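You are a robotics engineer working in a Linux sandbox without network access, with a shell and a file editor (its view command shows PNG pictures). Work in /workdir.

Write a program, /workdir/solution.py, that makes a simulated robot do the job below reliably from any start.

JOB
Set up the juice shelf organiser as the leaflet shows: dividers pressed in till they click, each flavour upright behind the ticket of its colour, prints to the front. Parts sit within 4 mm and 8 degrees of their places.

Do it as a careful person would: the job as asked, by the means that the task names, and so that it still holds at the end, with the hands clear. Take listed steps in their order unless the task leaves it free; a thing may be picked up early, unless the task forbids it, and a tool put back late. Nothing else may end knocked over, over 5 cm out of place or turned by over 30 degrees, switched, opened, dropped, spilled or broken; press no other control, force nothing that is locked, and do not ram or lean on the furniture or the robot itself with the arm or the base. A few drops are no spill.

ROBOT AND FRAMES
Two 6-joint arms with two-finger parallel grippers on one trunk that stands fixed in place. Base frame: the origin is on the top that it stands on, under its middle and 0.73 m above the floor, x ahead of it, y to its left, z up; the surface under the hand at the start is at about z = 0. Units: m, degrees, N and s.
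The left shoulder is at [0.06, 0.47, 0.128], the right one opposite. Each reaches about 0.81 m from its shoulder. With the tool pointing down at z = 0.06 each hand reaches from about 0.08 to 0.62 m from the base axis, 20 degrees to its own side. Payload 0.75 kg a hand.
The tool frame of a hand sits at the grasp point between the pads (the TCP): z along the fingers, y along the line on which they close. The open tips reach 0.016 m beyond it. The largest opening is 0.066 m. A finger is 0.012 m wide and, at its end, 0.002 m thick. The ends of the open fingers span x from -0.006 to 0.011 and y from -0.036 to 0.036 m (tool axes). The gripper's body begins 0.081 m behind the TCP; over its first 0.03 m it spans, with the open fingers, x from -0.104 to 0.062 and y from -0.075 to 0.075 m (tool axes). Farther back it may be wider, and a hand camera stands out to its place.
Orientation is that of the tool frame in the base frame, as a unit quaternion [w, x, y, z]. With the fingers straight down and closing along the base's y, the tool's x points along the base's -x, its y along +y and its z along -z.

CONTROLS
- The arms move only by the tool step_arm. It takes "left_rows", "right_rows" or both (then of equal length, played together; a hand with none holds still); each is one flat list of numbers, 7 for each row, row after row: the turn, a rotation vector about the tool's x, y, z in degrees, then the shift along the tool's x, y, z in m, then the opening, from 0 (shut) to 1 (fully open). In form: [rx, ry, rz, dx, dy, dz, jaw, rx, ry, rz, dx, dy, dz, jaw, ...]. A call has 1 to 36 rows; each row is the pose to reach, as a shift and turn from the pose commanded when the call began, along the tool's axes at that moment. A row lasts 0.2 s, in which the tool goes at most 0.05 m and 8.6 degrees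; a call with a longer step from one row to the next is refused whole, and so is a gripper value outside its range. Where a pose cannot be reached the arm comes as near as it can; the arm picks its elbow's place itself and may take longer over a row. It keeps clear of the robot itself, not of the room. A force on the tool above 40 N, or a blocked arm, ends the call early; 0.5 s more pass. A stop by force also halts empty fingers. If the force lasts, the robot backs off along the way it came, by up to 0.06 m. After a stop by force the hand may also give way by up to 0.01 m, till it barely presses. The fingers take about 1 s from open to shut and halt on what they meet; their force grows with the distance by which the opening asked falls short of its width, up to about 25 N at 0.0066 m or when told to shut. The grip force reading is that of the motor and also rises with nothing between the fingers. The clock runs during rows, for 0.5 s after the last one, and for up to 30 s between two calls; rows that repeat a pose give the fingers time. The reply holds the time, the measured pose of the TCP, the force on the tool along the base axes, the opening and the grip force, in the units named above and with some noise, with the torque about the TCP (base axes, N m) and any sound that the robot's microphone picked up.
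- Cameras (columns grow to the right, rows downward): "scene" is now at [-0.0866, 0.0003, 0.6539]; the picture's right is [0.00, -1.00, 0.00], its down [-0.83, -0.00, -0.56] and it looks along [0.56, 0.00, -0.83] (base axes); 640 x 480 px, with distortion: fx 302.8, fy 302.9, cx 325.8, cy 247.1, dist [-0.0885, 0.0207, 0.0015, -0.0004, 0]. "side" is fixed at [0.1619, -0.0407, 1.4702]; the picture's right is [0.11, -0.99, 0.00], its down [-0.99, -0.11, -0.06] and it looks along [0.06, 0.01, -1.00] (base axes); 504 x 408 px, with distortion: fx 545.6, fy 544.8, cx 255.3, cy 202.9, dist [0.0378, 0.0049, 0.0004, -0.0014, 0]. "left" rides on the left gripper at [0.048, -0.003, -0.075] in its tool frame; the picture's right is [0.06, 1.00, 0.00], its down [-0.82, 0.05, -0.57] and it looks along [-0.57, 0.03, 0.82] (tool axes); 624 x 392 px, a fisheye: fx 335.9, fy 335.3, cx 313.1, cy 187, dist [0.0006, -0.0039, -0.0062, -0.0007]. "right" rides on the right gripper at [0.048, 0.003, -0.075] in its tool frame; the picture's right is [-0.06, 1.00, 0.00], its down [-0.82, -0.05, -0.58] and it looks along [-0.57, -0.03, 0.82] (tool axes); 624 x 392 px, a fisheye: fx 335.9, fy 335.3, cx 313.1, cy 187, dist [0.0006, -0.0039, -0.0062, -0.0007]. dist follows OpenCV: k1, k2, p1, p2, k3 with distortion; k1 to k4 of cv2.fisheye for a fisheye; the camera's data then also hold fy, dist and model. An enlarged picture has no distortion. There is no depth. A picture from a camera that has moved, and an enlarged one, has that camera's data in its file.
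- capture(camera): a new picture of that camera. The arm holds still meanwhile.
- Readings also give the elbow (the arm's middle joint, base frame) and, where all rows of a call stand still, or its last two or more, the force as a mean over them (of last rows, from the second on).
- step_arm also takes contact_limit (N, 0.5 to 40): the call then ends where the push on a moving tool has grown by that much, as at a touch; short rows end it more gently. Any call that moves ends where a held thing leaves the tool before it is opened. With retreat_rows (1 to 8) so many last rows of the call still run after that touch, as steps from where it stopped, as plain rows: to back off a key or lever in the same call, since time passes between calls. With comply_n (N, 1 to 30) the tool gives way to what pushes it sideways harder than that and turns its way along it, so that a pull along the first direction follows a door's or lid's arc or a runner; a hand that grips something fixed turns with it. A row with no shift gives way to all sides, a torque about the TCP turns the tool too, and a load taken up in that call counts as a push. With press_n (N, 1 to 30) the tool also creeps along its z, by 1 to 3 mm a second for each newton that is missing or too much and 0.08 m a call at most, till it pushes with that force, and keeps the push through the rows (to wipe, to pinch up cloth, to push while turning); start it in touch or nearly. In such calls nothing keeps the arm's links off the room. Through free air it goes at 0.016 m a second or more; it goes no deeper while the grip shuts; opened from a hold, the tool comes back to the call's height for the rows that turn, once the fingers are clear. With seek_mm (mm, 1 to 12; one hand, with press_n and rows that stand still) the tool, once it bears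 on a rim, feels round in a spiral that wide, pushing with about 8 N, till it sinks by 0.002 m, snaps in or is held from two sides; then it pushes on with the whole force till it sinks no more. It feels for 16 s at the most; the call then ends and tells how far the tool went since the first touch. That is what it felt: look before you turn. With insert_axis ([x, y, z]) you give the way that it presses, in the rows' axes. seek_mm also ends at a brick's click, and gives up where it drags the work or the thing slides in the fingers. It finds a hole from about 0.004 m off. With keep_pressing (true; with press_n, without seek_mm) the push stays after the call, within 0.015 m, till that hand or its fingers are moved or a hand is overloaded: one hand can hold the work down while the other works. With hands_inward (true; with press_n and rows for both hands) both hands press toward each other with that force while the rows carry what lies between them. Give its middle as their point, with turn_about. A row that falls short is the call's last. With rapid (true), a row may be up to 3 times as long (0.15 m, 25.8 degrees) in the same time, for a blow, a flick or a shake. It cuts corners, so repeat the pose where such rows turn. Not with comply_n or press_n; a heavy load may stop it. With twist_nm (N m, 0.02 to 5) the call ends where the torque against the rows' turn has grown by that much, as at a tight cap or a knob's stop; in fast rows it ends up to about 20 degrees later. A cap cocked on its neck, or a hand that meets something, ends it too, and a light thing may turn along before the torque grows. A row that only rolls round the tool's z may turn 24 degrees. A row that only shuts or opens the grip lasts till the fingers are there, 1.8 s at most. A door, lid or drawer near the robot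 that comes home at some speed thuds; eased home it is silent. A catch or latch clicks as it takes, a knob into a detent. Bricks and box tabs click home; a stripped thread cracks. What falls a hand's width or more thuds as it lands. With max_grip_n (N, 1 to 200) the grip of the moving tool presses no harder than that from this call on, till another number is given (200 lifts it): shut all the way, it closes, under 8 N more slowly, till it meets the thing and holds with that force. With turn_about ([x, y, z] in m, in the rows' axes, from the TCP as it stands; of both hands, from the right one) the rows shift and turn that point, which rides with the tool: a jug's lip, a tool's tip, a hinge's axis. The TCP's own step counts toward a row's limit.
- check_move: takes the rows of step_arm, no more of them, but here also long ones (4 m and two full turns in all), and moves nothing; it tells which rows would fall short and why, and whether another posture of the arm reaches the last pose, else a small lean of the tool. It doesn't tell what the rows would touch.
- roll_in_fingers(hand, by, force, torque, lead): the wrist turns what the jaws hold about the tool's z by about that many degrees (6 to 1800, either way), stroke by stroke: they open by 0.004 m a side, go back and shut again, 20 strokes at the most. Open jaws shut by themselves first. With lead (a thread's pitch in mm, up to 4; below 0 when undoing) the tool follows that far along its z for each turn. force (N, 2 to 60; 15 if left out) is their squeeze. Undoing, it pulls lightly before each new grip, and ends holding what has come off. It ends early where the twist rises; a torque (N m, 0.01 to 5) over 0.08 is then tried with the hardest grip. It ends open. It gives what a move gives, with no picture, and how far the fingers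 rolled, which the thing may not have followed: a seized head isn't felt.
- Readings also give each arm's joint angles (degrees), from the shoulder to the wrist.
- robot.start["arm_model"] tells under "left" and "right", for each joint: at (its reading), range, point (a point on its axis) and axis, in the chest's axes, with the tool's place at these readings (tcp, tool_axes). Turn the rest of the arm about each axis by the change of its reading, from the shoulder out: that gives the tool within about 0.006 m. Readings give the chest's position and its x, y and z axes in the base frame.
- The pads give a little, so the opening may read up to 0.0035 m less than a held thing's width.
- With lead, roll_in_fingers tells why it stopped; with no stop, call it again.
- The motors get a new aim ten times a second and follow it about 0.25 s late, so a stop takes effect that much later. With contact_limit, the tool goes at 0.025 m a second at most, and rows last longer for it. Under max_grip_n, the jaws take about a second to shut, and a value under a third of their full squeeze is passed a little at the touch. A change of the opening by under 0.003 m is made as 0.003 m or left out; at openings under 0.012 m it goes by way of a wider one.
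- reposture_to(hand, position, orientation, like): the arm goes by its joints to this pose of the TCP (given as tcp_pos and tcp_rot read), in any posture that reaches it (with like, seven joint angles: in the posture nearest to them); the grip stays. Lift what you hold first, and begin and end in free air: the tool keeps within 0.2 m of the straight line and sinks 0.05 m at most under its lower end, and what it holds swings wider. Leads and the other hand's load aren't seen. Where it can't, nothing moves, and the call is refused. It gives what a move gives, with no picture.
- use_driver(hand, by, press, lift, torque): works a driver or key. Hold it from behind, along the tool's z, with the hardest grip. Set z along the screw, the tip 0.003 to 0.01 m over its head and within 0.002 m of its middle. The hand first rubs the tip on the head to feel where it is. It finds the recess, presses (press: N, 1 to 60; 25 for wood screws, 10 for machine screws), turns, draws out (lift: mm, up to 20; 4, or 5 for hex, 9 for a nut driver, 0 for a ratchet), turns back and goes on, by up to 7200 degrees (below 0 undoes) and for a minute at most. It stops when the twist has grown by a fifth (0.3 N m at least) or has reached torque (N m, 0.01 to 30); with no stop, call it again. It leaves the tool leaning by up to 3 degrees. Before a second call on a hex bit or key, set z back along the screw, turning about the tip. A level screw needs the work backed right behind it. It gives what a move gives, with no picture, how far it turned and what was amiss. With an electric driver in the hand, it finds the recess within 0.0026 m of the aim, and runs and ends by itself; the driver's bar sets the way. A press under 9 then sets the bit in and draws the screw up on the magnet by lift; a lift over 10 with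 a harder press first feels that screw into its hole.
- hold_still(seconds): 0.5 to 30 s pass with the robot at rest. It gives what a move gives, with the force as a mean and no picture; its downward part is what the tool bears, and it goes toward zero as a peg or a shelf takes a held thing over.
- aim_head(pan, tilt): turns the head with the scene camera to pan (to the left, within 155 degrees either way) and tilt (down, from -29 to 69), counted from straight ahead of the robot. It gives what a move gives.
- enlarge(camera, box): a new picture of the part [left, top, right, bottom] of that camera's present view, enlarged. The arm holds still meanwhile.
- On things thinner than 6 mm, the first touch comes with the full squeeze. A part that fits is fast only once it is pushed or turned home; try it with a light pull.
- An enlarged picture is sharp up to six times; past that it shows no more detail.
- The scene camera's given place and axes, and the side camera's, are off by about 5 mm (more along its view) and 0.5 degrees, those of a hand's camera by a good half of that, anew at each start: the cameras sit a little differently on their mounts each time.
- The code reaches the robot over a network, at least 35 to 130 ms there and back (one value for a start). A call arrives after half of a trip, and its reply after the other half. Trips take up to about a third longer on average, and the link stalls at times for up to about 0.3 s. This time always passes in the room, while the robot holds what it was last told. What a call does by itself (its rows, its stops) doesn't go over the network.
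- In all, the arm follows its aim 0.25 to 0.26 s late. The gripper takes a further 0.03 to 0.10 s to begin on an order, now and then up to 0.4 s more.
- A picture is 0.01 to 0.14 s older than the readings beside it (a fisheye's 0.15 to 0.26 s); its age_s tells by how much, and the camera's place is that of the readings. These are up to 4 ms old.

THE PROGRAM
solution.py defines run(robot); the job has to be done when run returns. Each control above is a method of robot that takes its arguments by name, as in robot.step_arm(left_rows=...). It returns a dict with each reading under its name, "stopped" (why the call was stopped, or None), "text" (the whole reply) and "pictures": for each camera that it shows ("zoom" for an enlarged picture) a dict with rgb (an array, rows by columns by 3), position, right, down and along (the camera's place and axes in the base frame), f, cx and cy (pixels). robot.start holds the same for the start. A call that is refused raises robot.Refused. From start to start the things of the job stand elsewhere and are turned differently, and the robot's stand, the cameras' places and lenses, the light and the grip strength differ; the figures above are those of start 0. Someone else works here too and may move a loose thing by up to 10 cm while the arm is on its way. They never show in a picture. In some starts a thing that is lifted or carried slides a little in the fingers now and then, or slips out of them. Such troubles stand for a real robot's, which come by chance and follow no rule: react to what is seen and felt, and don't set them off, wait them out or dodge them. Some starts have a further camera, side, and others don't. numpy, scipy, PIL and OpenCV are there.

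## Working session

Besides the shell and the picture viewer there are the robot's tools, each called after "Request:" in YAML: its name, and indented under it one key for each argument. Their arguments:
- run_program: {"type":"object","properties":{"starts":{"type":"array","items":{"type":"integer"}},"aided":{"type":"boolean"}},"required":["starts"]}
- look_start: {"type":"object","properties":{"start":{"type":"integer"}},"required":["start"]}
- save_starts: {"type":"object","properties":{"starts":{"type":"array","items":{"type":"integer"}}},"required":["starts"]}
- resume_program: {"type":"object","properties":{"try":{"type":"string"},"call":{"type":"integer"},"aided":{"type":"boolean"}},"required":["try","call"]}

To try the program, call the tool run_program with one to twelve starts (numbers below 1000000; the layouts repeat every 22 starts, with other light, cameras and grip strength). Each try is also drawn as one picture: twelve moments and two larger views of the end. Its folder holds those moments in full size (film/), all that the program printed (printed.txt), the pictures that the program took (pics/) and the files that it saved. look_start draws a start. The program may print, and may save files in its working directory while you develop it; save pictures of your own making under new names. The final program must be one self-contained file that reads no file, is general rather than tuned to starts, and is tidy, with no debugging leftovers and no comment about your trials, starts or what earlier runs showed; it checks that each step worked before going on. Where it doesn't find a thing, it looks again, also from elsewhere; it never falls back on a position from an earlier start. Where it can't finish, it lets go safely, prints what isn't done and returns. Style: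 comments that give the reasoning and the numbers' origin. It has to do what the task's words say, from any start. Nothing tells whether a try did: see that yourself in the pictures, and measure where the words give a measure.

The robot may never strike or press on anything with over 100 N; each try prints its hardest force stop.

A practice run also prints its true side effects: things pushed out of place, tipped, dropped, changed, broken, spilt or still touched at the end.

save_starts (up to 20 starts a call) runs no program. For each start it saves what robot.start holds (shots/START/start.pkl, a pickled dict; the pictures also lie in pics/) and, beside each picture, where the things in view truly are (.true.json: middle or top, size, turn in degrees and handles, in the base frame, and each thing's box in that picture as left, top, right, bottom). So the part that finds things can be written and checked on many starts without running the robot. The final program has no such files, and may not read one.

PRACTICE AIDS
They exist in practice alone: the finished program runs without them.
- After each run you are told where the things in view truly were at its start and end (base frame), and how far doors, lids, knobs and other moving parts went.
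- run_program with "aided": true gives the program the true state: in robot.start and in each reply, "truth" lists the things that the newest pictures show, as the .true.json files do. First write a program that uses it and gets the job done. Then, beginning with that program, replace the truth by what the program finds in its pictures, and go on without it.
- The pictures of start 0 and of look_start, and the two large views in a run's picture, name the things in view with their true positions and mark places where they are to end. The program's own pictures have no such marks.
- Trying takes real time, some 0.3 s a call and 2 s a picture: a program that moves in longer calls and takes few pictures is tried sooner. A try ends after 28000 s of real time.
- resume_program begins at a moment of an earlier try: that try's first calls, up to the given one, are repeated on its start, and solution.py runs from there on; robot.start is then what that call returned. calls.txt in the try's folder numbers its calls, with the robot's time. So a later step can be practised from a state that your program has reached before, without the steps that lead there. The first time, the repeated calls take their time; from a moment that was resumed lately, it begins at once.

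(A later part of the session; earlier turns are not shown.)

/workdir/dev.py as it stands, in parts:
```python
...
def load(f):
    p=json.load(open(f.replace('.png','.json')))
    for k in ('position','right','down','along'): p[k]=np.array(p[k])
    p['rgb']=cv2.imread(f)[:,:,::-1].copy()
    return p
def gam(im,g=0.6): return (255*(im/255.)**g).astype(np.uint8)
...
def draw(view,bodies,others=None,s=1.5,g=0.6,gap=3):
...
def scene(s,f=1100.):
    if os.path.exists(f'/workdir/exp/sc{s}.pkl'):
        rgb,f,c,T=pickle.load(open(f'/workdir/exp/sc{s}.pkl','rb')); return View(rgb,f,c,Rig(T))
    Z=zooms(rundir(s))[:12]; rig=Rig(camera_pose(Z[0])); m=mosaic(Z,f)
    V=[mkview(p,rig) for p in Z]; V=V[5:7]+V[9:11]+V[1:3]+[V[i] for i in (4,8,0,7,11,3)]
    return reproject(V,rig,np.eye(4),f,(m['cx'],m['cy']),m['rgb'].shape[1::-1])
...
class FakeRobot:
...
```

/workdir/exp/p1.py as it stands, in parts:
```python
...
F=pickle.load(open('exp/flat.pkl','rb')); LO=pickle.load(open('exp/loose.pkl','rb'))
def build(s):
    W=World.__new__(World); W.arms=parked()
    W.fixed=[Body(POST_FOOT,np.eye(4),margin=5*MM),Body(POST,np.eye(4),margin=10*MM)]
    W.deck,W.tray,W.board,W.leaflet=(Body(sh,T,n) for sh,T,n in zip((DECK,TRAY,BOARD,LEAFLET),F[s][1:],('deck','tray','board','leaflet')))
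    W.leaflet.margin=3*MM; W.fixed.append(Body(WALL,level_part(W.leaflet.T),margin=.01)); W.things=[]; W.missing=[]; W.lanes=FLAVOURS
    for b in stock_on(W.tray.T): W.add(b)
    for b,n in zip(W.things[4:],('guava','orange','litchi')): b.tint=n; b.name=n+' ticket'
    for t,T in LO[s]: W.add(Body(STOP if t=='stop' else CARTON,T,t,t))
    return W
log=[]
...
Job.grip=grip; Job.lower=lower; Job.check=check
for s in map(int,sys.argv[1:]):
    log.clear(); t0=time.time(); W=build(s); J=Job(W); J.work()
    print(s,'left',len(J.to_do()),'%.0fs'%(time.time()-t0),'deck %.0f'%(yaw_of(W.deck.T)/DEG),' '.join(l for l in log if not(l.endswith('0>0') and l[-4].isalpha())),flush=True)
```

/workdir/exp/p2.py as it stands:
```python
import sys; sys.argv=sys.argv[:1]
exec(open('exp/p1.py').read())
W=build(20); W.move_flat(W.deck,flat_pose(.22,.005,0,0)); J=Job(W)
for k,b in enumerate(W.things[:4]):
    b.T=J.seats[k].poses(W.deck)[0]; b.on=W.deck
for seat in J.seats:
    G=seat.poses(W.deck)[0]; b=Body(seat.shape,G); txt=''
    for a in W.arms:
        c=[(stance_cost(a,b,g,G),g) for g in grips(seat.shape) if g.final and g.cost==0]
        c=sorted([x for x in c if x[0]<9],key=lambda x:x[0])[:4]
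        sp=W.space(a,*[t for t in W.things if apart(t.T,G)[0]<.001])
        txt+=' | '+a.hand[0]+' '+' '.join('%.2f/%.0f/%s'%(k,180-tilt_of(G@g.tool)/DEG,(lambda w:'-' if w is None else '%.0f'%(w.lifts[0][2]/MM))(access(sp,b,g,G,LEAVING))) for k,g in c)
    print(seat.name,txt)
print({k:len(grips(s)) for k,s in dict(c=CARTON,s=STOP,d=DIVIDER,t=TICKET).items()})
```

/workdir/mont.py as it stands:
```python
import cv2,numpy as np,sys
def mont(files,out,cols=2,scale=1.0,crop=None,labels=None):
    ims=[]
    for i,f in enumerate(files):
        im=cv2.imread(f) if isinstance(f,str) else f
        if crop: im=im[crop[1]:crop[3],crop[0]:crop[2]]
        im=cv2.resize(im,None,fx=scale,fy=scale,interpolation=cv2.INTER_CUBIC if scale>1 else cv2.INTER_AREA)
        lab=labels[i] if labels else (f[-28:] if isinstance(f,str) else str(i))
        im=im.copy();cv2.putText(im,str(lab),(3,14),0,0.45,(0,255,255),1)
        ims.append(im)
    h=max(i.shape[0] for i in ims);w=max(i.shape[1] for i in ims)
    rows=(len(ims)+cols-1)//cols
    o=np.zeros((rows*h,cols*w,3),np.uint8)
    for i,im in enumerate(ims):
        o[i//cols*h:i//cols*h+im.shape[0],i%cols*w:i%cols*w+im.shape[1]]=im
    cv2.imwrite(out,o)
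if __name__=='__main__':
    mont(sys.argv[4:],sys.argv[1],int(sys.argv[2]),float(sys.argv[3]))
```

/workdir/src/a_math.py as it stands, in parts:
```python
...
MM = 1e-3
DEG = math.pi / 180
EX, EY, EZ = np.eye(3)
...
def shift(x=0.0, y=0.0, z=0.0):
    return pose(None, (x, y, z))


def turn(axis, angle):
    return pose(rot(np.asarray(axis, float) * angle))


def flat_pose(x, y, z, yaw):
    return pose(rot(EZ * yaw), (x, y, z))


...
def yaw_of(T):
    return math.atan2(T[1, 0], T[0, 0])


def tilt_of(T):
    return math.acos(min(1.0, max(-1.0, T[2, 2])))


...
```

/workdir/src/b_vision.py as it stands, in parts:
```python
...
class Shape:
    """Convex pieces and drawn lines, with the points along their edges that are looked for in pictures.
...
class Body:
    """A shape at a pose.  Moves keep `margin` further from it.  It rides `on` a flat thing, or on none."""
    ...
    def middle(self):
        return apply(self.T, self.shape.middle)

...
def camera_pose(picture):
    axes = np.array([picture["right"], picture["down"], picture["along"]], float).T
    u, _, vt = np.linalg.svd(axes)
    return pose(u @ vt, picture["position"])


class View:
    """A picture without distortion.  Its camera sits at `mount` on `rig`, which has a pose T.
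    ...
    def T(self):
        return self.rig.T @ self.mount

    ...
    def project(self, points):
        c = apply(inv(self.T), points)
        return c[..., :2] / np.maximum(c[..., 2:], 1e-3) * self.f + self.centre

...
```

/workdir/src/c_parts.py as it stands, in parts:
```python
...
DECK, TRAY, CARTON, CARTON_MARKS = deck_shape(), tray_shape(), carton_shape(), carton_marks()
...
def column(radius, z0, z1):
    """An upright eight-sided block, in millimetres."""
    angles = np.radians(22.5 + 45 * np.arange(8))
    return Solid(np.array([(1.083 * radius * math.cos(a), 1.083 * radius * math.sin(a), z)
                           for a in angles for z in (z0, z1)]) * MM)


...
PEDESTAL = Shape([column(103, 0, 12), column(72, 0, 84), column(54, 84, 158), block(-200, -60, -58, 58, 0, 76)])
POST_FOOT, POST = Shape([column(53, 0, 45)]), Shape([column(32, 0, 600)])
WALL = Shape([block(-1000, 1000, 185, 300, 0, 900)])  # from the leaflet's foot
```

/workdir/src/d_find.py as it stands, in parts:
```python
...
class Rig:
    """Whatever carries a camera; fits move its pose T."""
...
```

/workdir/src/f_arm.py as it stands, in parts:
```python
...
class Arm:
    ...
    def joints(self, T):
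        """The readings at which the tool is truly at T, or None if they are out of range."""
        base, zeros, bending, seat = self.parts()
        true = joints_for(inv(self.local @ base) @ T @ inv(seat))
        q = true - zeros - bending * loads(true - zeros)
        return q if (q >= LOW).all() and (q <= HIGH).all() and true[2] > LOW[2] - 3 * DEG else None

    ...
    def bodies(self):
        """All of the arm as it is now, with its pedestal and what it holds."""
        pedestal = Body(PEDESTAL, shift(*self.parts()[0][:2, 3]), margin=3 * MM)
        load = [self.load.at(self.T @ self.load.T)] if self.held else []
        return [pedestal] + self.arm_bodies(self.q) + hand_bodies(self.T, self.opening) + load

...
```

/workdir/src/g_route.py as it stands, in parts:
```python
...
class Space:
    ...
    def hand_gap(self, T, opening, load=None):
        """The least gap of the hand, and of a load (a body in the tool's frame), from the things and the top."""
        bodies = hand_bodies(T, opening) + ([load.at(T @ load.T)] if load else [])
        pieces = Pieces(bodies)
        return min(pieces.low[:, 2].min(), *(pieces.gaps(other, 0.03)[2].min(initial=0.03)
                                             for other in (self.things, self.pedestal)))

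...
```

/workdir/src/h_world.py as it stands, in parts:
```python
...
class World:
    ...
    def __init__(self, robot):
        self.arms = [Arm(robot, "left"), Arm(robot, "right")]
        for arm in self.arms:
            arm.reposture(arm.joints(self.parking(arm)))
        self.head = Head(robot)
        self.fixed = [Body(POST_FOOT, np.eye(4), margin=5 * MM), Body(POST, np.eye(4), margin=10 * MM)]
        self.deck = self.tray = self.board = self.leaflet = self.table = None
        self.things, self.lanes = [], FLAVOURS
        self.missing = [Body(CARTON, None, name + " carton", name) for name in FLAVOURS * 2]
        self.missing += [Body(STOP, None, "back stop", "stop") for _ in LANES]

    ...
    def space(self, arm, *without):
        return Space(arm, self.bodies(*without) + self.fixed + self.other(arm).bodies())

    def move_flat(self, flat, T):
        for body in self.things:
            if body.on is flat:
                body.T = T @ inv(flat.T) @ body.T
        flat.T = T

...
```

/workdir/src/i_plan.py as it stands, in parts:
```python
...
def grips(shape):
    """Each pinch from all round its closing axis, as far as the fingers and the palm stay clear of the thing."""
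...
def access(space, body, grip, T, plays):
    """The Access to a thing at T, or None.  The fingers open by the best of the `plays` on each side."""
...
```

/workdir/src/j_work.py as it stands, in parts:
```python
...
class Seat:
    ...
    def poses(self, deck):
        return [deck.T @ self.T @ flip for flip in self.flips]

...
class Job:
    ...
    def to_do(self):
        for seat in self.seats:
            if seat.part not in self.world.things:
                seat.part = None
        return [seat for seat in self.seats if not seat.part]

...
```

View /workdir/start0/pics/000_scene.png

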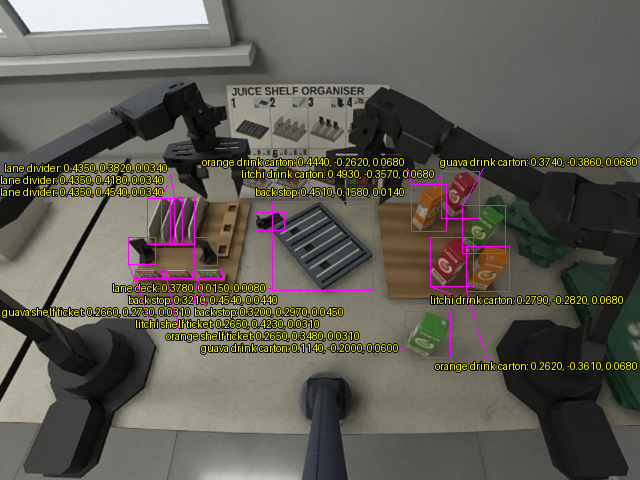

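View /workdir/start0/pics/000_side.png

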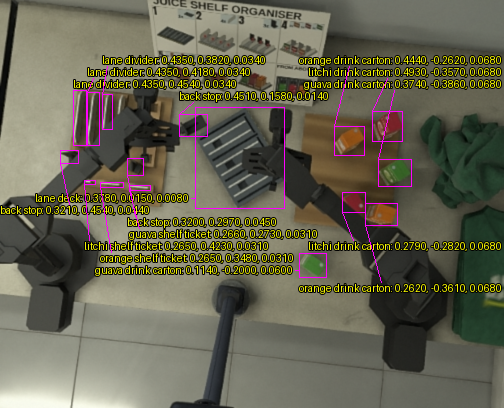

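```bash
cd /workdir && cat > exp/q1.py <<'E'
from dev import *
ims=[]
for s in (0,3,7,12,16,20):
    st=pickle.load(open(f'shots/{s}/start.pkl','rb'))
    for cam in ('scene','side'):
        if cam not in st['pictures']: continue
        p=st['pictures'][cam]; T=camera_pose(p); K=np.array([[p['f'],0,p['cx']],[0,p['f'],p['cy']],[0,0,1]])
        im=gam(cv2.undistort(p['rgb'],K,np.array(p['dist'],float)),.6)[:,:,::-1].copy()
        im=cv2.resize(im,None,fx=2,fy=2)
        v=View(p['rgb'],p['f'],(p['cx'],p['cy']),Rig(T))
        for z in np.arange(.05,.55,.05):
            P=np.array([(-math.tan(12*DEG)*(z-.03)+.02*math.cos(a),.02*math.sin(a),z) for a in np.linspace(0,6.29,30)])
            cv2.polylines(im,[(2*v.project(P)).astype(np.int32)],True,(0,255,0),1)
        u,w=(2*v.project(np.zeros(3))).astype(int)
        c=im[max(0,w-60):w+240,u-100:u+100]; o=np.zeros((300,200,3),np.uint8); o[:c.shape[0],:c.shape[1]]=c
        ims.append(o); print(s,cam,T[:3,3])
mont(ims,'v/post.png',5,1)
E
./py exp/q1.py
```

```text
0 scene [-0.09  0.    0.65]
0 side [ 0.16 -0.04  1.47]
3 scene [-0.08 -0.01  0.66]
3 side [ 0.26 -0.11  1.16]
7 scene [-0.09 -0.    0.65]
7 side [0.36 0.19 1.27]
12 scene [-0.09 -0.    0.65]
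12 side [ 0.07 -0.14  1.16]
16 scene [-0.09  0.    0.66]
16 side [-0.03 -0.3   1.18]
20 scene [-0.09  0.    0.66]
20 side [-0.05  0.02  1.09]
```

View /workdir/v/post.png

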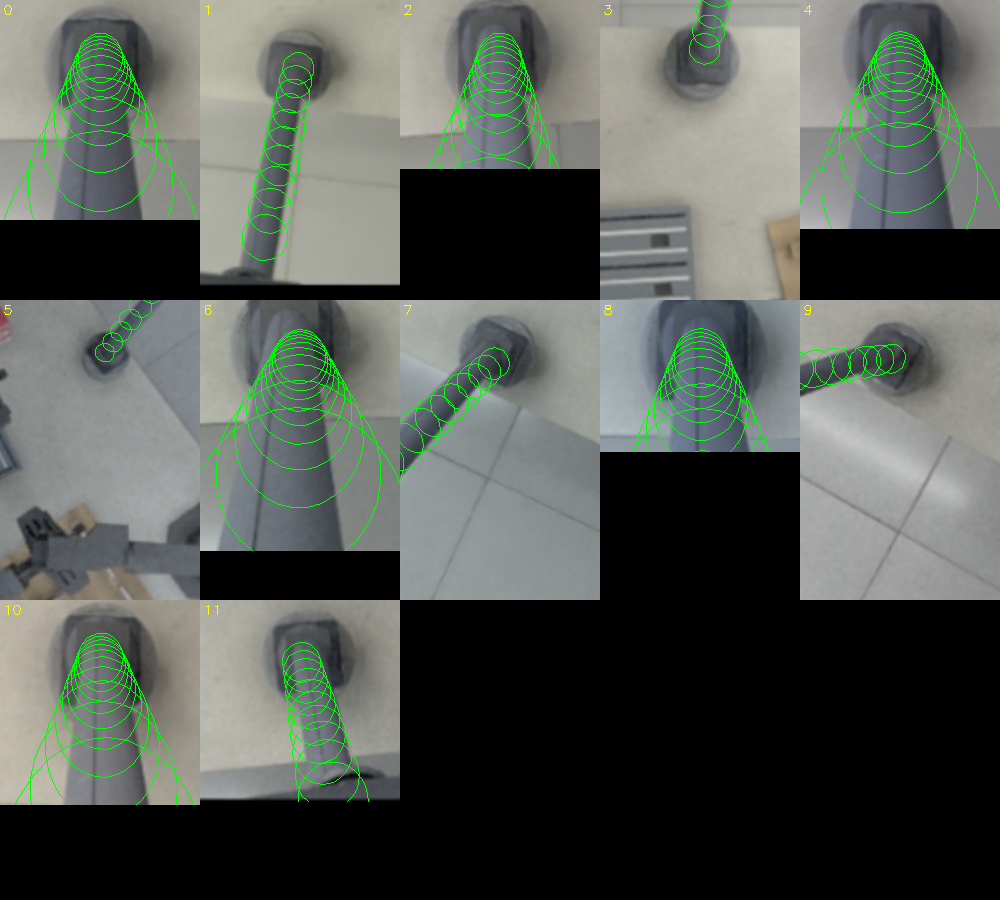

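```bash
cd /workdir && python3 - <<'E'
import re
p='src/c_parts.py'; s=open(p).read()
s=s.replace("Shape([column(32, 0, 600)])","Shape([column(22, 0, 600)])")
open(p,'w').write(s)
p='src/h_world.py'; s=open(p).read()
s=s.replace("""        self.fixed = [Body(POST_FOOT, np.eye(4), margin=5 * MM), Body(POST, np.eye(4), margin=10 * MM)]
""","""        # The head's post leans back from its foot by 12 degrees or more.
        self.fixed = [Body(POST_FOOT, np.eye(4), margin=5 * MM), Body(POST, shift(x=6 * MM) @ turn(EY, -12 * DEG), margin=8 * MM)]
""")
open(p,'w').write(s)
p='exp/p1.py'; s=open(p).read()
s=s.replace("Body(POST,np.eye(4),margin=10*MM)","Body(POST, shift(x=6 * MM) @ turn(EY, -12 * DEG), margin=8 * MM)")
open(p,'w').write(s)
E
./py exp/p2.py; (./py exp/p1.py 20 & ./py exp/p1.py 0; wait)
```

```text
divider  | l 0.00/0/27 0.03/10/27 0.03/10/27 0.12/20/27 | r 0.00/0/27 0.03/10/27 0.03/10/27 0.12/20/27
divider  | l 0.00/0/27 0.03/10/27 0.03/10/27 0.12/20/27 | r 0.00/0/27 0.03/10/27 0.03/10/27 0.12/20/27
divider  | l 0.00/0/27 0.03/10/27 0.03/10/27 0.06/10/27 | r 0.00/0/27 0.03/10/27 0.03/10/27 0.09/10/27
divider  | l 0.00/0/27 0.00/0/27 0.03/10/27 0.03/10/27 | r 0.00/0/27 0.00/0/27 0.03/10/27 0.03/10/27
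back stop  | l 0.00/0/27 0.00/0/27 0.03/10/27 0.03/10/27 | r 0.00/0/27 0.00/0/27 0.03/10/27 0.03/10/27
back stop  | l 0.00/0/27 0.00/0/27 0.03/10/27 0.03/10/27 | r 0.00/0/27 0.00/0/27 0.03/10/27 0.03/10/27
back stop  | l 0.00/0/27 0.00/0/27 0.03/10/27 0.03/10/27 | r 0.00/0/27 0.00/0/27 0.03/10/27 0.03/10/27
guava ticket  | l 0.00/0/27 0.00/0/27 0.03/10/27 0.03/10/27 | r 0.00/0/27 0.00/0/27 0.03/10/27 0.03/10/27
litchi ticket  | l 0.00/0/27 0.00/0/27 0.03/10/75 0.03/10/27 | r 0.00/0/27 0.00/0/27 0.03/10/27 0.03/10/27
orange ticket  | l 0.03/10/27 0.03/10/27 0.12/20/27 0.12/20/27 | r 0.00/0/27 0.00/0/27 0.03/10/27 0.03/10/27
back guava carton  | l 0.00/0/54 0.03/10/54 0.03/10/54 0.12/20/54 | r 0.00/0/54 0.03/10/54 0.03/10/54 0.12/20/54
back litchi carton  | l 0.00/0/54 0.03/10/54 0.05/10/54 0.12/20/54 | r 0.00/0/54 0.03/10/54 0.12/20/54 0.16/10/54
back orange carton  | l 0.00/0/54 0.03/10/54 0.03/10/54 0.04/0/54 | r 0.00/0/54 0.03/10/54 0.03/10/54 0.06/0/54
front guava carton  | l 0.00/0/54 0.03/10/54 0.12/20/54 0.27/30/54 | r 0.00/0/54 0.03/10/54 0.03/10/54 0.12/20/54
front litchi carton  | l 0.00/0/54 0.03/10/54 0.12/20/54 0.27/30/54 | r 0.00/0/54 0.03/10/54 0.03/10/54 0.12/20/54
front orange carton  | l 0.03/10/54 0.07/10/54 0.12/20/54 0.12/20/54 | r 0.00/0/54 0.00/0/54 0.03/10/54 0.03/10/54
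{'c': 512, 's': 628, 'd': 72, 't': 72}
0 left 0 28s deck -0 l:deck0 l:stop3>0 l:stop3>0 l:stop20>70 l:oran10>10 r:guav1>0* r:litc1>0 r:oran1>0 r:litc1>0 r:oran1>0
20 left 0 42s deck -0 l:deck0 l:stop2>0 r:stop50>40* r:stop30>30 l:guav0>0* l:oran10>10 r:guav1>0* r:litc1>0 r:guav1>0 r:litc1>0 r:oran1>0
```

```bash
cd /workdir && python3 - <<'E'
p='exp/p1.py'; s=open(p).read()
s=s.replace("for s in map(int,sys.argv[1:]):","""_sa=Job.set_aside
def set_aside(self,body,kept_clear=(),depth=0):
    log.append(f"[{sys._getframe(2 if sys._getframe(1).f_code.co_name=='<genexpr>' else 1).f_code.co_name[:4]}{sys._getframe(1).f_lineno} {body.name} {body.middle[0]:.2f},{body.middle[1]:.2f} for {self.to_do()[0].name}]")
    return _sa(self,body,kept_clear,depth)
Job.set_aside=set_aside
for s in map(int,sys.argv[1:]):""")
s=s.replace("if not(l.endswith('0>0') and l[-4].isalpha())","if not(l.endswith('>0') and l[-4].isalpha())")
open(p,'w').write(s)
E
(./py exp/p1.py 20 1 3 5 7 9 11 13 15 17 19 > /tmp/a.txt 2>&1 & ./py exp/p1.py 0 2 4 6 8 10 12 14 16 18 21 > /tmp/b.txt 2>&1; wait); cut -c1-900 /tmp/a.txt /tmp/b.txt
```

```text
20 left 0 42s deck -0 l:deck0 [fill233 stop 0.43,0.13 for back stop] r:stop50>40* r:stop30>30 [fill233 guava ticket 0.21,0.23 for guava ticket] l:guav0>0* l:oran10>10 [fill233 guava 0.38,-0.39 for back guava carton] r:guav1>0*
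1 left 0 25s deck -12 l:deck0 l:stop20>70 l:oran10>10 [fill233 guava 0.14,-0.10 for back guava carton] r:guav28>60* [fill233 orange 0.14,-0.34 for front orange carton] r:oran30>60*
3 left 0 49s deck 0 r:deck0 [fill233 divider 0.39,0.26 for divider] l:divi10>10* l:divi10>10 [fill233 stop 0.54,0.27 for back stop] l:stop11>54* r:stop26>20 r:guav30>30 [fill233 litchi ticket 0.21,0.30 for litchi ticket] l:litc0>0* l:oran20>20 [fill233 guava 0.37,-0.31 for back guava carton] r:guav1>0* [fill233 orange 0.32,-0.41 for front orange carton] r:oran38>50*
5 left 0 43s deck -0 r:deck0 [fill233 divider 0.44,0.27 for divider] l:divi0>0* l:oran10>10 [fill233 guava 0.40,-0.40 for back guava carton] [set_204 orange 0.36,-0.37 for back guava carton] r:oran1>0* [fill233 guava 0.40,-0.40 for front guava carton] r:guav30>60* r:guav10>10 [fill233 litchi 0.41,-0.55 for front litchi carton] r:litc43>50*
7 left 0 52s deck 180 [brin250 litchi 0.39,-0.07 for divider] l:litc39>50* r:deck0 l:divi10>10 [fill233 stop 0.46,0.55 for back stop] l:stop40>50* [fill233 guava 0.54,-0.49 for front guava carton] r:guav30>60* r:guav10>10 [fill233 litchi 0.39,0.15 for front litchi carton] l:litc0>0* [fill233 orange 0.36,-0.33 for front orange carton] r:oran2>0* r:oran10>10
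Looking again: no way to take the front guava carton
Looking again: no way to take the front guava carton
Looking again: no way to take the front guava carton
Looking again: no way to take the front guava carton
Looking again: no way to take the front guava carton
Looking again: no way to take the front guava carton
Looking again: no way to take the front guava carton
Looking again: no way to take the front guava carton
Looking again: no way to take the front guava carton
Looking again: no way to take the front guava carton
Looking again: no way to take the front guava carton
Looking again: no way to take the front guava carton
Looking again: no way to take the front guava carton
9 left 3 65s deck 0 [brin250 stop 0.30,0.14 for divider] r:stop35>50* l:deck0 [fill233 stop 0.25,0.29 for back stop] l:stop10>54* l:stop16>30 l:oran10>10 [fill233 guava 0.54,-0.27 for back guava carton] [fill233 guava 0.07,-0.32 for back guava carton] r:guav0>0* [fill233 guava 0.54,-0.27 for front guava carton] [fill233 guava 0.54,-0.27 for front guava carton] [fill233 guava 0.54,-0.27 for front guava carton] [fill233 guava 0.54,-0.27 for front guava carton] [fill233 guava 0.54,-0.27 for front guava carton] [fill233 guava 0.54,-0.27 for front guava carton] [fill233 guava 0.54,-0.27 for front guava carton] [fill233 guava 0.54,-0.27 for front guava carton] [fill233 guava 0.54,-0.27 for front guava carton] [fill233 guava 0.54,-0.27 for front guava carton] [fill233 guava 0.54,-0.27 for front guava carton] [fill233 guava 0.54,-0.27 for front guava carton] [fill233 guava 0.54,-0.27 for front g
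11 left 0 29s deck 0 l:deck0 l:stop9>10 [fill233 stop 0.50,0.20 for back stop] l:stop10>34* l:stop16>30 l:oran10>10 [fill233 guava 0.29,-0.56 for back guava carton] r:guav35>50* r:guav10>10 r:guav10>10
13 left 0 22s deck -0 l:deck0 l:stop19>20 l:oran30>30 l:guav60>60
15 left 0 38s deck 0 [brin250 guava 0.24,-0.07 for divider] l:guav29>50* l:deck0 [fill230 stop 0.43,0.31 for divider] l:stop23>40* l:oran10>10 [fill233 litchi 0.48,-0.29 for back litchi carton] r:litc1>0*
17 left 0 25s deck 180 l:deck0 r:guav10>10 [fill233 litchi 0.13,-0.15 for front litchi carton] r:litc39>50* r:litc10>10 r:oran11>10
19 left 0 24s deck 0 l:deck0 l:stop31>60 l:oran10>10 l:guav41>40 [fill233 litchi 0.28,-0.49 for back litchi carton] r:litc39>50* r:guav10>10
0 left 0 28s deck -0 l:deck0 l:stop20>70 l:oran10>10 [fill233 guava 0.37,-0.39 for back guava carton] r:guav1>0*
2 left 0 32s deck 0 l:deck0 l:divi10>10 l:stop10>10 l:oran10>10 [fill233 guava 0.40,-0.16 for back guava carton] r:guav1>0*
Looking again: no way to take the front orange carton
Looking again: no way to take the front orange carton
Looking again: no way to take the front orange carton
Looking again: no way to take the front orange carton
Looking again: no way to take the front orange carton
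Looking again: no way to take the front orange carton
Looking again: no way to take the front orange carton
Looking again: no way to take the front orange carton
Looking again: no way to take the front orange carton
Looking again: no way to take the front orange carton
Looking again: no way to take the front orange carton
Looking again: no way to take the front orange carton
Looking again: no way to take the front orange carton
4 left 1 64s deck 0 l:deck0 l:stop30>60 l:oran10>10 [fill233 guava 0.29,-0.24 for back guava carton] r:guav0>0* [fill233 litchi 0.09,-0.27 for front litchi carton] r:litc39>50* [fill233 orange 0.46,-0.12 for front orange carton] [fill233 orange 0.46,-0.12 for front orange carton] [fill233 orange 0.46,-0.12 for front orange carton] [fill233 orange 0.46,-0.12 for front orange carton] [fill233 orange 0.46,-0.12 for front orange carton] [fill233 orange 0.46,-0.12 for front orange carton] [fill233 orange 0.46,-0.12 for front orange carton] [fill233 orange 0.46,-0.12 for front orange carton] [fill233 orange 0.46,-0.12 for front orange carton] [fill233 orange 0.46,-0.12 for front orange carton] [fill233 orange 0.46,-0.12 for front orange carton] [fill233 orange 0.46,-0.12 for front orange carton] [fill233 orange 0.46,-0.12 for front orange carton]
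Looking again: no way to take the back stop
Looking again: no way to take the back stop
Looking again: no way to take the back stop
Looking again: no way to take the back stop
Looking again: no way to take the back stop
Looking again: no way to take the back stop
Looking again: no way to take the back stop
Looking again: no way to take the back stop
Looking again: no way to take the back stop
Looking again: no way to take the back stop
Looking again: no way to take the back stop
Looking again: no way to take the back stop
Looking again: no way to take the back stop
6 left 10 55s deck 0 l:deck0 l:stop31>60 [fill233 stop 0.69,-0.18 for back stop] [fill233 stop 0.69,-0.18 for back stop] [fill233 stop 0.69,-0.18 for back stop] [fill233 stop 0.69,-0.18 for back stop] [fill233 stop 0.69,-0.18 for back stop] [fill233 stop 0.69,-0.18 for back stop] [fill233 stop 0.69,-0.18 for back stop] [fill233 stop 0.69,-0.18 for back stop] [fill233 stop 0.69,-0.18 for back stop] [fill233 stop 0.69,-0.18 for back stop] [fill233 stop 0.69,-0.18 for back stop] [fill233 stop 0.69,-0.18 for back stop] [fill233 stop 0.69,-0.18 for back stop]
Looking again: no way to take the back stop
Looking again: no way to take the back stop
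Looking again: no way to take the back stop
Looking again: no way to take the back stop
Looking again: no way to take the back stop
Looking again: no way to take the back stop
Looking again: no way to take the back stop
Looking again: no way to take the back stop
Looking again: no way to take the back stop
Looking again: no way to take the back stop
Looking again: no way to take the back stop
Looking again: no way to take the back stop
Looking again: no way to take the back stop
8 left 10 59s deck 0 l:deck0 [fill230 stop 0.47,0.31 for divider] l:stop10>20* [fill233 stop 0.73,-0.20 for back stop] [fill233 stop 0.73,-0.20 for back stop] [fill233 stop 0.73,-0.20 for back stop] [fill233 stop 0.73,-0.20 for back stop] [fill233 stop 0.73,-0.20 for back stop] [fill233 stop 0.73,-0.20 for back stop] [fill233 stop 0.73,-0.20 for back stop] [fill233 stop 0.73,-0.20 for back stop] [fill233 stop 0.73,-0.20 for back stop] [fill233 stop 0.73,-0.20 for back stop] [fill233 stop 0.73,-0.20 for back stop] [fill233 stop 0.73,-0.20 for back stop] [fill233 stop 0.73,-0.20 for back stop]
Looking again: no way to take the front guava carton
Looking again: no way to take the front guava carton
Looking again: no way to take the front guava carton
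Looking again: no way to take the front guava carton
Looking again: no way to take the front guava carton
Looking again: no way to take the front guava carton
Looking again: no way to take the front guava carton
Looking again: no way to take the front guava carton
Looking again: no way to take the front guava carton
Looking again: no way to take the front guava carton
Looking again: no way to take the front guava carton
Looking again: no way to take the front guava carton
Looking again: no way to take the front guava carton
10 left 3 70s deck -0 [brin250 orange 0.27,-0.16 for divider] l:oran39>50* [brin250 stop 0.39,0.08 for divider] l:stop13>26* l:deck0 [fill233 stop 0.12,0.17 for back stop] l:stop24>50* l:oran10>10 [fill233 guava 0.59,-0.35 for back guava carton] [fill233 guava 0.26,-0.32 for back guava carton] r:guav1>0* [fill233 guava 0.59,-0.35 for front guava carton] [fill233 guava 0.59,-0.35 for front guava carton] [fill233 guava 0.59,-0.35 for front guava carton] [fill233 guava 0.59,-0.35 for front guava carton] [fill233 guava 0.59,-0.35 for front guava carton] [fill233 guava 0.59,-0.35 for front guava carton] [fill233 guava 0.59,-0.35 for front guava carton] [fill233 guava 0.59,-0.35 for front guava carton] [fill233 guava 0.59,-0.35 for front guava carton] [fill233 guava 0.59,-0.35 for front guava carton] [fill233 guava 0.59,-0.35 for front guava carton] [fill233 guava 0.59,-0.35 for front guava ca
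Looking again: no way to take the back stop
Looking again: no way to take the back stop
Looking again: no way to take the back stop
Looking again: no way to take the back stop
Looking again: no way to take the back stop
Looking again: no way to take the back stop
Looking again: no way to take the back stop
Looking again: no way to take the back stop
Looking again: no way to take the back stop
Looking again: no way to take the back stop
Looking again: no way to take the back stop
Looking again: no way to take the back stop
Looking again: no way to take the back stop
12 left 10 63s deck 0 l:deck0 [fill233 stop 0.57,0.34 for back stop] [fill233 stop 0.57,0.34 for back stop] [fill233 stop 0.57,0.34 for back stop] [fill233 stop 0.57,0.34 for back stop] [fill233 stop 0.57,0.34 for back stop] [fill233 stop 0.57,0.34 for back stop] [fill233 stop 0.57,0.34 for back stop] [fill233 stop 0.57,0.34 for back stop] [fill233 stop 0.57,0.34 for back stop] [fill233 stop 0.57,0.34 for back stop] [fill233 stop 0.57,0.34 for back stop] [fill233 stop 0.57,0.34 for back stop] [fill233 stop 0.57,0.34 for back stop]
14 left 0 52s deck 180 r:deck0 [fill230 stop 0.34,0.23 for divider] l:stop21>50* [fill230 stop 0.45,0.23 for divider] l:stop32>30* [fill233 stop 0.40,-0.12 for back stop] r:stop0>0* [fill233 guava 0.47,-0.51 for front guava carton] r:guav31>60* r:guav10>10 [fill233 litchi 0.20,-0.59 for front litchi carton] r:litc39>50* r:litc10>10 r:oran9>10
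16 left 0 28s deck 0 l:deck0 l:oran10>10 [fill233 guava 0.54,-0.50 for back guava carton] r:guav40>50* r:guav10>10 [fill233 orange 0.14,-0.34 for front orange carton] r:oran39>50*
18 left 0 52s deck 0 [brin250 orange 0.39,-0.07 for divider] l:oran50>40* l:deck0 [fill230 stop 0.40,0.29 for divider] l:stop6>20* l:stop31>60 l:oran10>10 [fill233 guava 0.16,-0.19 for back guava carton] [set_204 orange 0.07,-0.24 for back guava carton] r:oran0>0* [fill233 guava 0.16,-0.19 for front guava carton] r:guav30>60* [fill233 orange 0.13,0.17 for front orange carton] l:oran0>0* l:oran10>10
Looking again: no way to take the front litchi carton
Looking again: no way to take the front litchi carton
Looking again: no way to take the front litchi carton
Looking again: no way to take the front litchi carton
Looking again: no way to take the front litchi carton
Looking again: no way to take the front litchi carton
Looking again: no way to take the front litchi carton
Looking again: no way to take the front litchi carton
Looking again: no way to take the front litchi carton
Looking again: no way to take the front litchi carton
Looking again: no way to take the front litchi carton
Looking again: no way to take the front litchi carton
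Looking again: no way to take the front litchi carton
21 left 2 49s deck 0 l:deck0 l:stop21>70 l:oran10>10 [fill233 guava 0.43,-0.48 for back guava carton] r:guav38>50* [fill233 litchi 0.52,-0.06 for front litchi carton] [fill233 litchi 0.52,-0.06 for front litchi carton] [fill233 litchi 0.52,-0.06 for front litchi carton] [fill233 litchi 0.52,-0.06 for front litchi carton] [fill233 litchi 0.52,-0.06 for front litchi carton] [fill233 litchi 0.52,-0.06 for front litchi carton] [fill233 litchi 0.52,-0.06 for front litchi carton] [fill233 litchi 0.52,-0.06 for front litchi carton] [fill233 litchi 0.52,-0.06 for front litchi carton] [fill233 litchi 0.52,-0.06 for front litchi carton] [fill233 litchi 0.52,-0.06 for front litchi carton] [fill233 litchi 0.52,-0.06 for front litchi carton] [fill233 litchi 0.52,-0.06 for front litchi carton]
```

```bash
cd /workdir && cat > exp/q2.py <<'E'
import sys; sys.argv=sys.argv[:1]
exec(open('exp/p1.py').read())
print(FakeRobot().start['arm_model']['right']['range'])
ims=[]
for s,(x,y) in ((9,(.54,-.27)),(4,(.46,-.12)),(10,(.59,-.35)),(21,(.52,-.06)),(6,(.55,-.2)),(7,(.54,-.49))):
    W=build(s); v=scene(s); v.rig.T=F[s][0]
    b=min([t for t in W.things if t.shape is CARTON],key=lambda t:math.dist(t.middle[:2],(x,y)))
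    im=draw(v,[b,W.leaflet],W.bodies(),1.0); u,w=v.project(b.middle).astype(int)
    ims.append(cv2.resize(im[max(0,w-130):w+130,u-170:u+170],None,fx=1.3,fy=1.3)); print(s,b.name,b.middle,'tilt',tilt_of(b.T)/DEG,b.T[:3,2],'leaf',W.leaflet.T[:3,3],yaw_of(W.leaflet.T)/DEG)
mont(ims,'v/a.png',3,1)
E
./py exp/q2.py
```

```text
[[-175.0, 175.0], [-104.0, 70.0], [0.0, 0.0], [2.0, 178.0], [-175.0, 175.0], [-105.0, 126.0], [-175.0, 175.0]]
9 guava [ 0.54 -0.27  0.02] tilt 89.78789562231803 [0.92 0.4  0.  ] leaf [ 0.49 -0.02  0.  ] -89.48842651605165
4 orange [ 0.46 -0.12  0.02] tilt 89.8768950867023 [0.18 0.98 0.  ] leaf [ 0.49 -0.03  0.  ] -91.6113838986163
10 guava [ 0.59 -0.35  0.02] tilt 89.95639624856082 [0.97 0.23 0.  ] leaf [ 0.54 -0.02  0.  ] -89.4935435331578
21 litchi [ 0.52 -0.06  0.02] tilt 89.528383457195 [0.07 1.   0.01] leaf [0.56 0.05 0.  ] -89.31137433345337
6 orange [ 0.49 -0.32  0.07] tilt 1.030362145915919 [-0.02  0.01  1.  ] leaf [0.54 0.07 0.  ] -86.11222824639277
7 guava [ 0.54 -0.49  0.02] tilt 89.68930868669666 [ 0.62 -0.78  0.01] leaf [0.55 0.03 0.  ] -90.69535020849794
```

View /workdir/v/a.png

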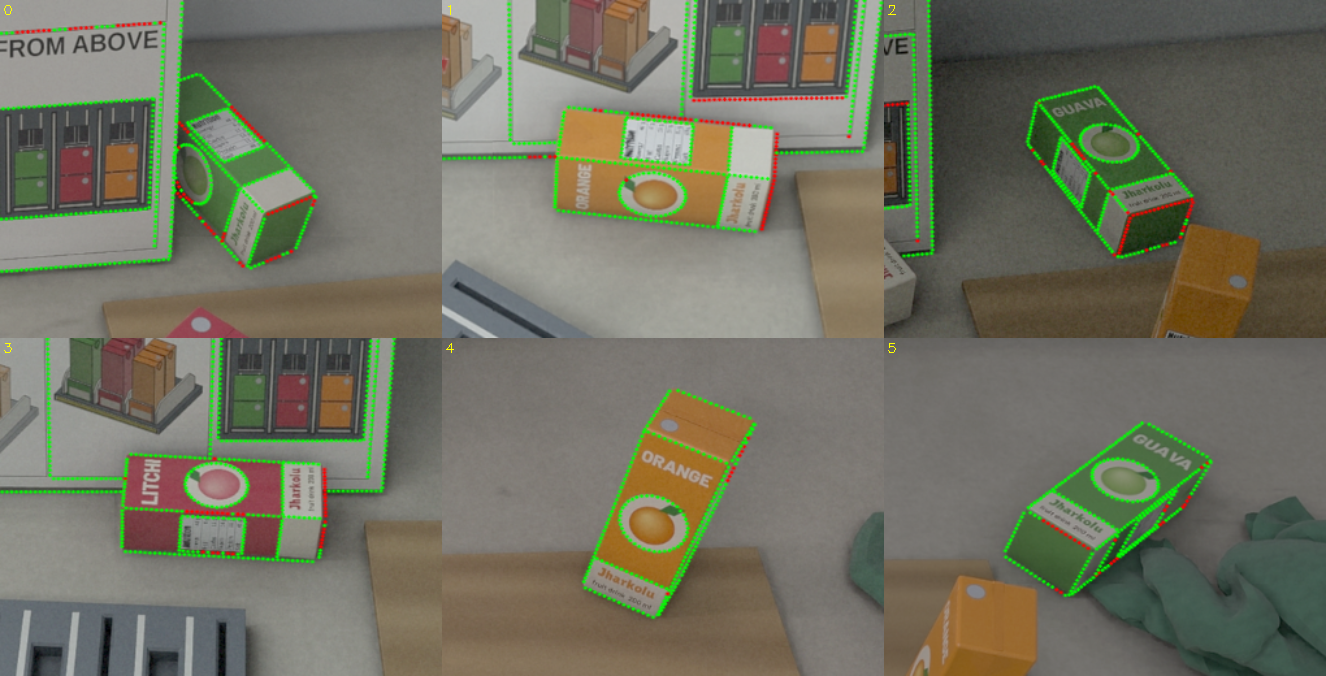

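```bash
cd /workdir && cat > exp/q3.py <<'E'
import sys; sys.argv=sys.argv[:1]
exec(open('exp/p1.py').read())
def dbg(s,name,xy,k,ndiv):
    W=build(s); W.move_flat(W.deck,flat_pose(.22,.005,0,0)); J=Job(W)
    for i,b in enumerate(W.things[:ndiv]): b.T=J.seats[i].poses(W.deck)[0]; b.on=W.deck
    b=min(W.things,key=lambda t:math.dist(t.middle[:2],xy)); G=J.seats[k].poses(W.deck)[0]; print(s,b.name,yaw_of(b.T)/DEG)
    for a in W.arms:
        sp=W.space(a,b)
        for g in grips(b.shape):
            if g.final and g.tool[2,2]<-.92:
                qa,qb=a.joints(b.T@g.tool),a.joints(G@g.tool)
                if qa is None and a.hand!=name: continue
                print(a.hand[0],'%3.0f'%(180-tilt_of(g.tool)/DEG),'-' if qa is None else '%.0f'%(qa[5]/DEG),'-' if qb is None else '%.0f'%(qb[5]/DEG),access(sp,b,g,b.T,TAKING) is not None,access(sp,b,g,G,LEAVING) is not None,'%.1f'%(sp.hand_gap(b.T@g.tool,g.width)/MM))
dbg(20,'left',(.21,.23),7,4); dbg(3,'left',(.39,.26),0,0); dbg(0,'right',(.37,-.39),10,4)
E
./py exp/q3.py
```

```text
20 guava ticket -89.55780905784671
l   0 31 -80 True True 15.0
l  10 25 -74 True True 14.2
l  20 21 -70 True True 13.5
l  20 57 -93 True True 13.5
l  10 41 -86 True True 14.2
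l   0 -148 100 True True 15.0
l  10 -155 105 True True 14.2
l  20 -159 109 True True 13.5
l  20 -122 86 True False 13.5
l  10 -138 93 True True 14.2
3 divider -76.3609055971477
l   0 134 7 True True 18.0
l  10 125 7 True True 17.2
l  20 110 6 True True 14.6
l  20 145 12 True True 16.5
l  10 141 9 True True 17.2
l   0 -45 - True False 18.0
l  10 -54 - True False 17.2
l  20 -68 - True False 16.5
l  20 -34 -168 True False 16.5
l  10 -39 - True False 17.2
0 guava -140.49176411691343
r   0 -113 - True False 30.0
r  10 -102 167 True True 30.0
r  20 -90 164 True True 30.0
r  20 -129 - True False 30.0
r  10 -122 - True False 30.0
r   0 66 -11 True True 30.0
r  10 77 -13 True True 30.0
r  20 89 -16 True True 30.0
r  20 50 -11 True False 30.0
r  10 57 -10 True True 30.0
```

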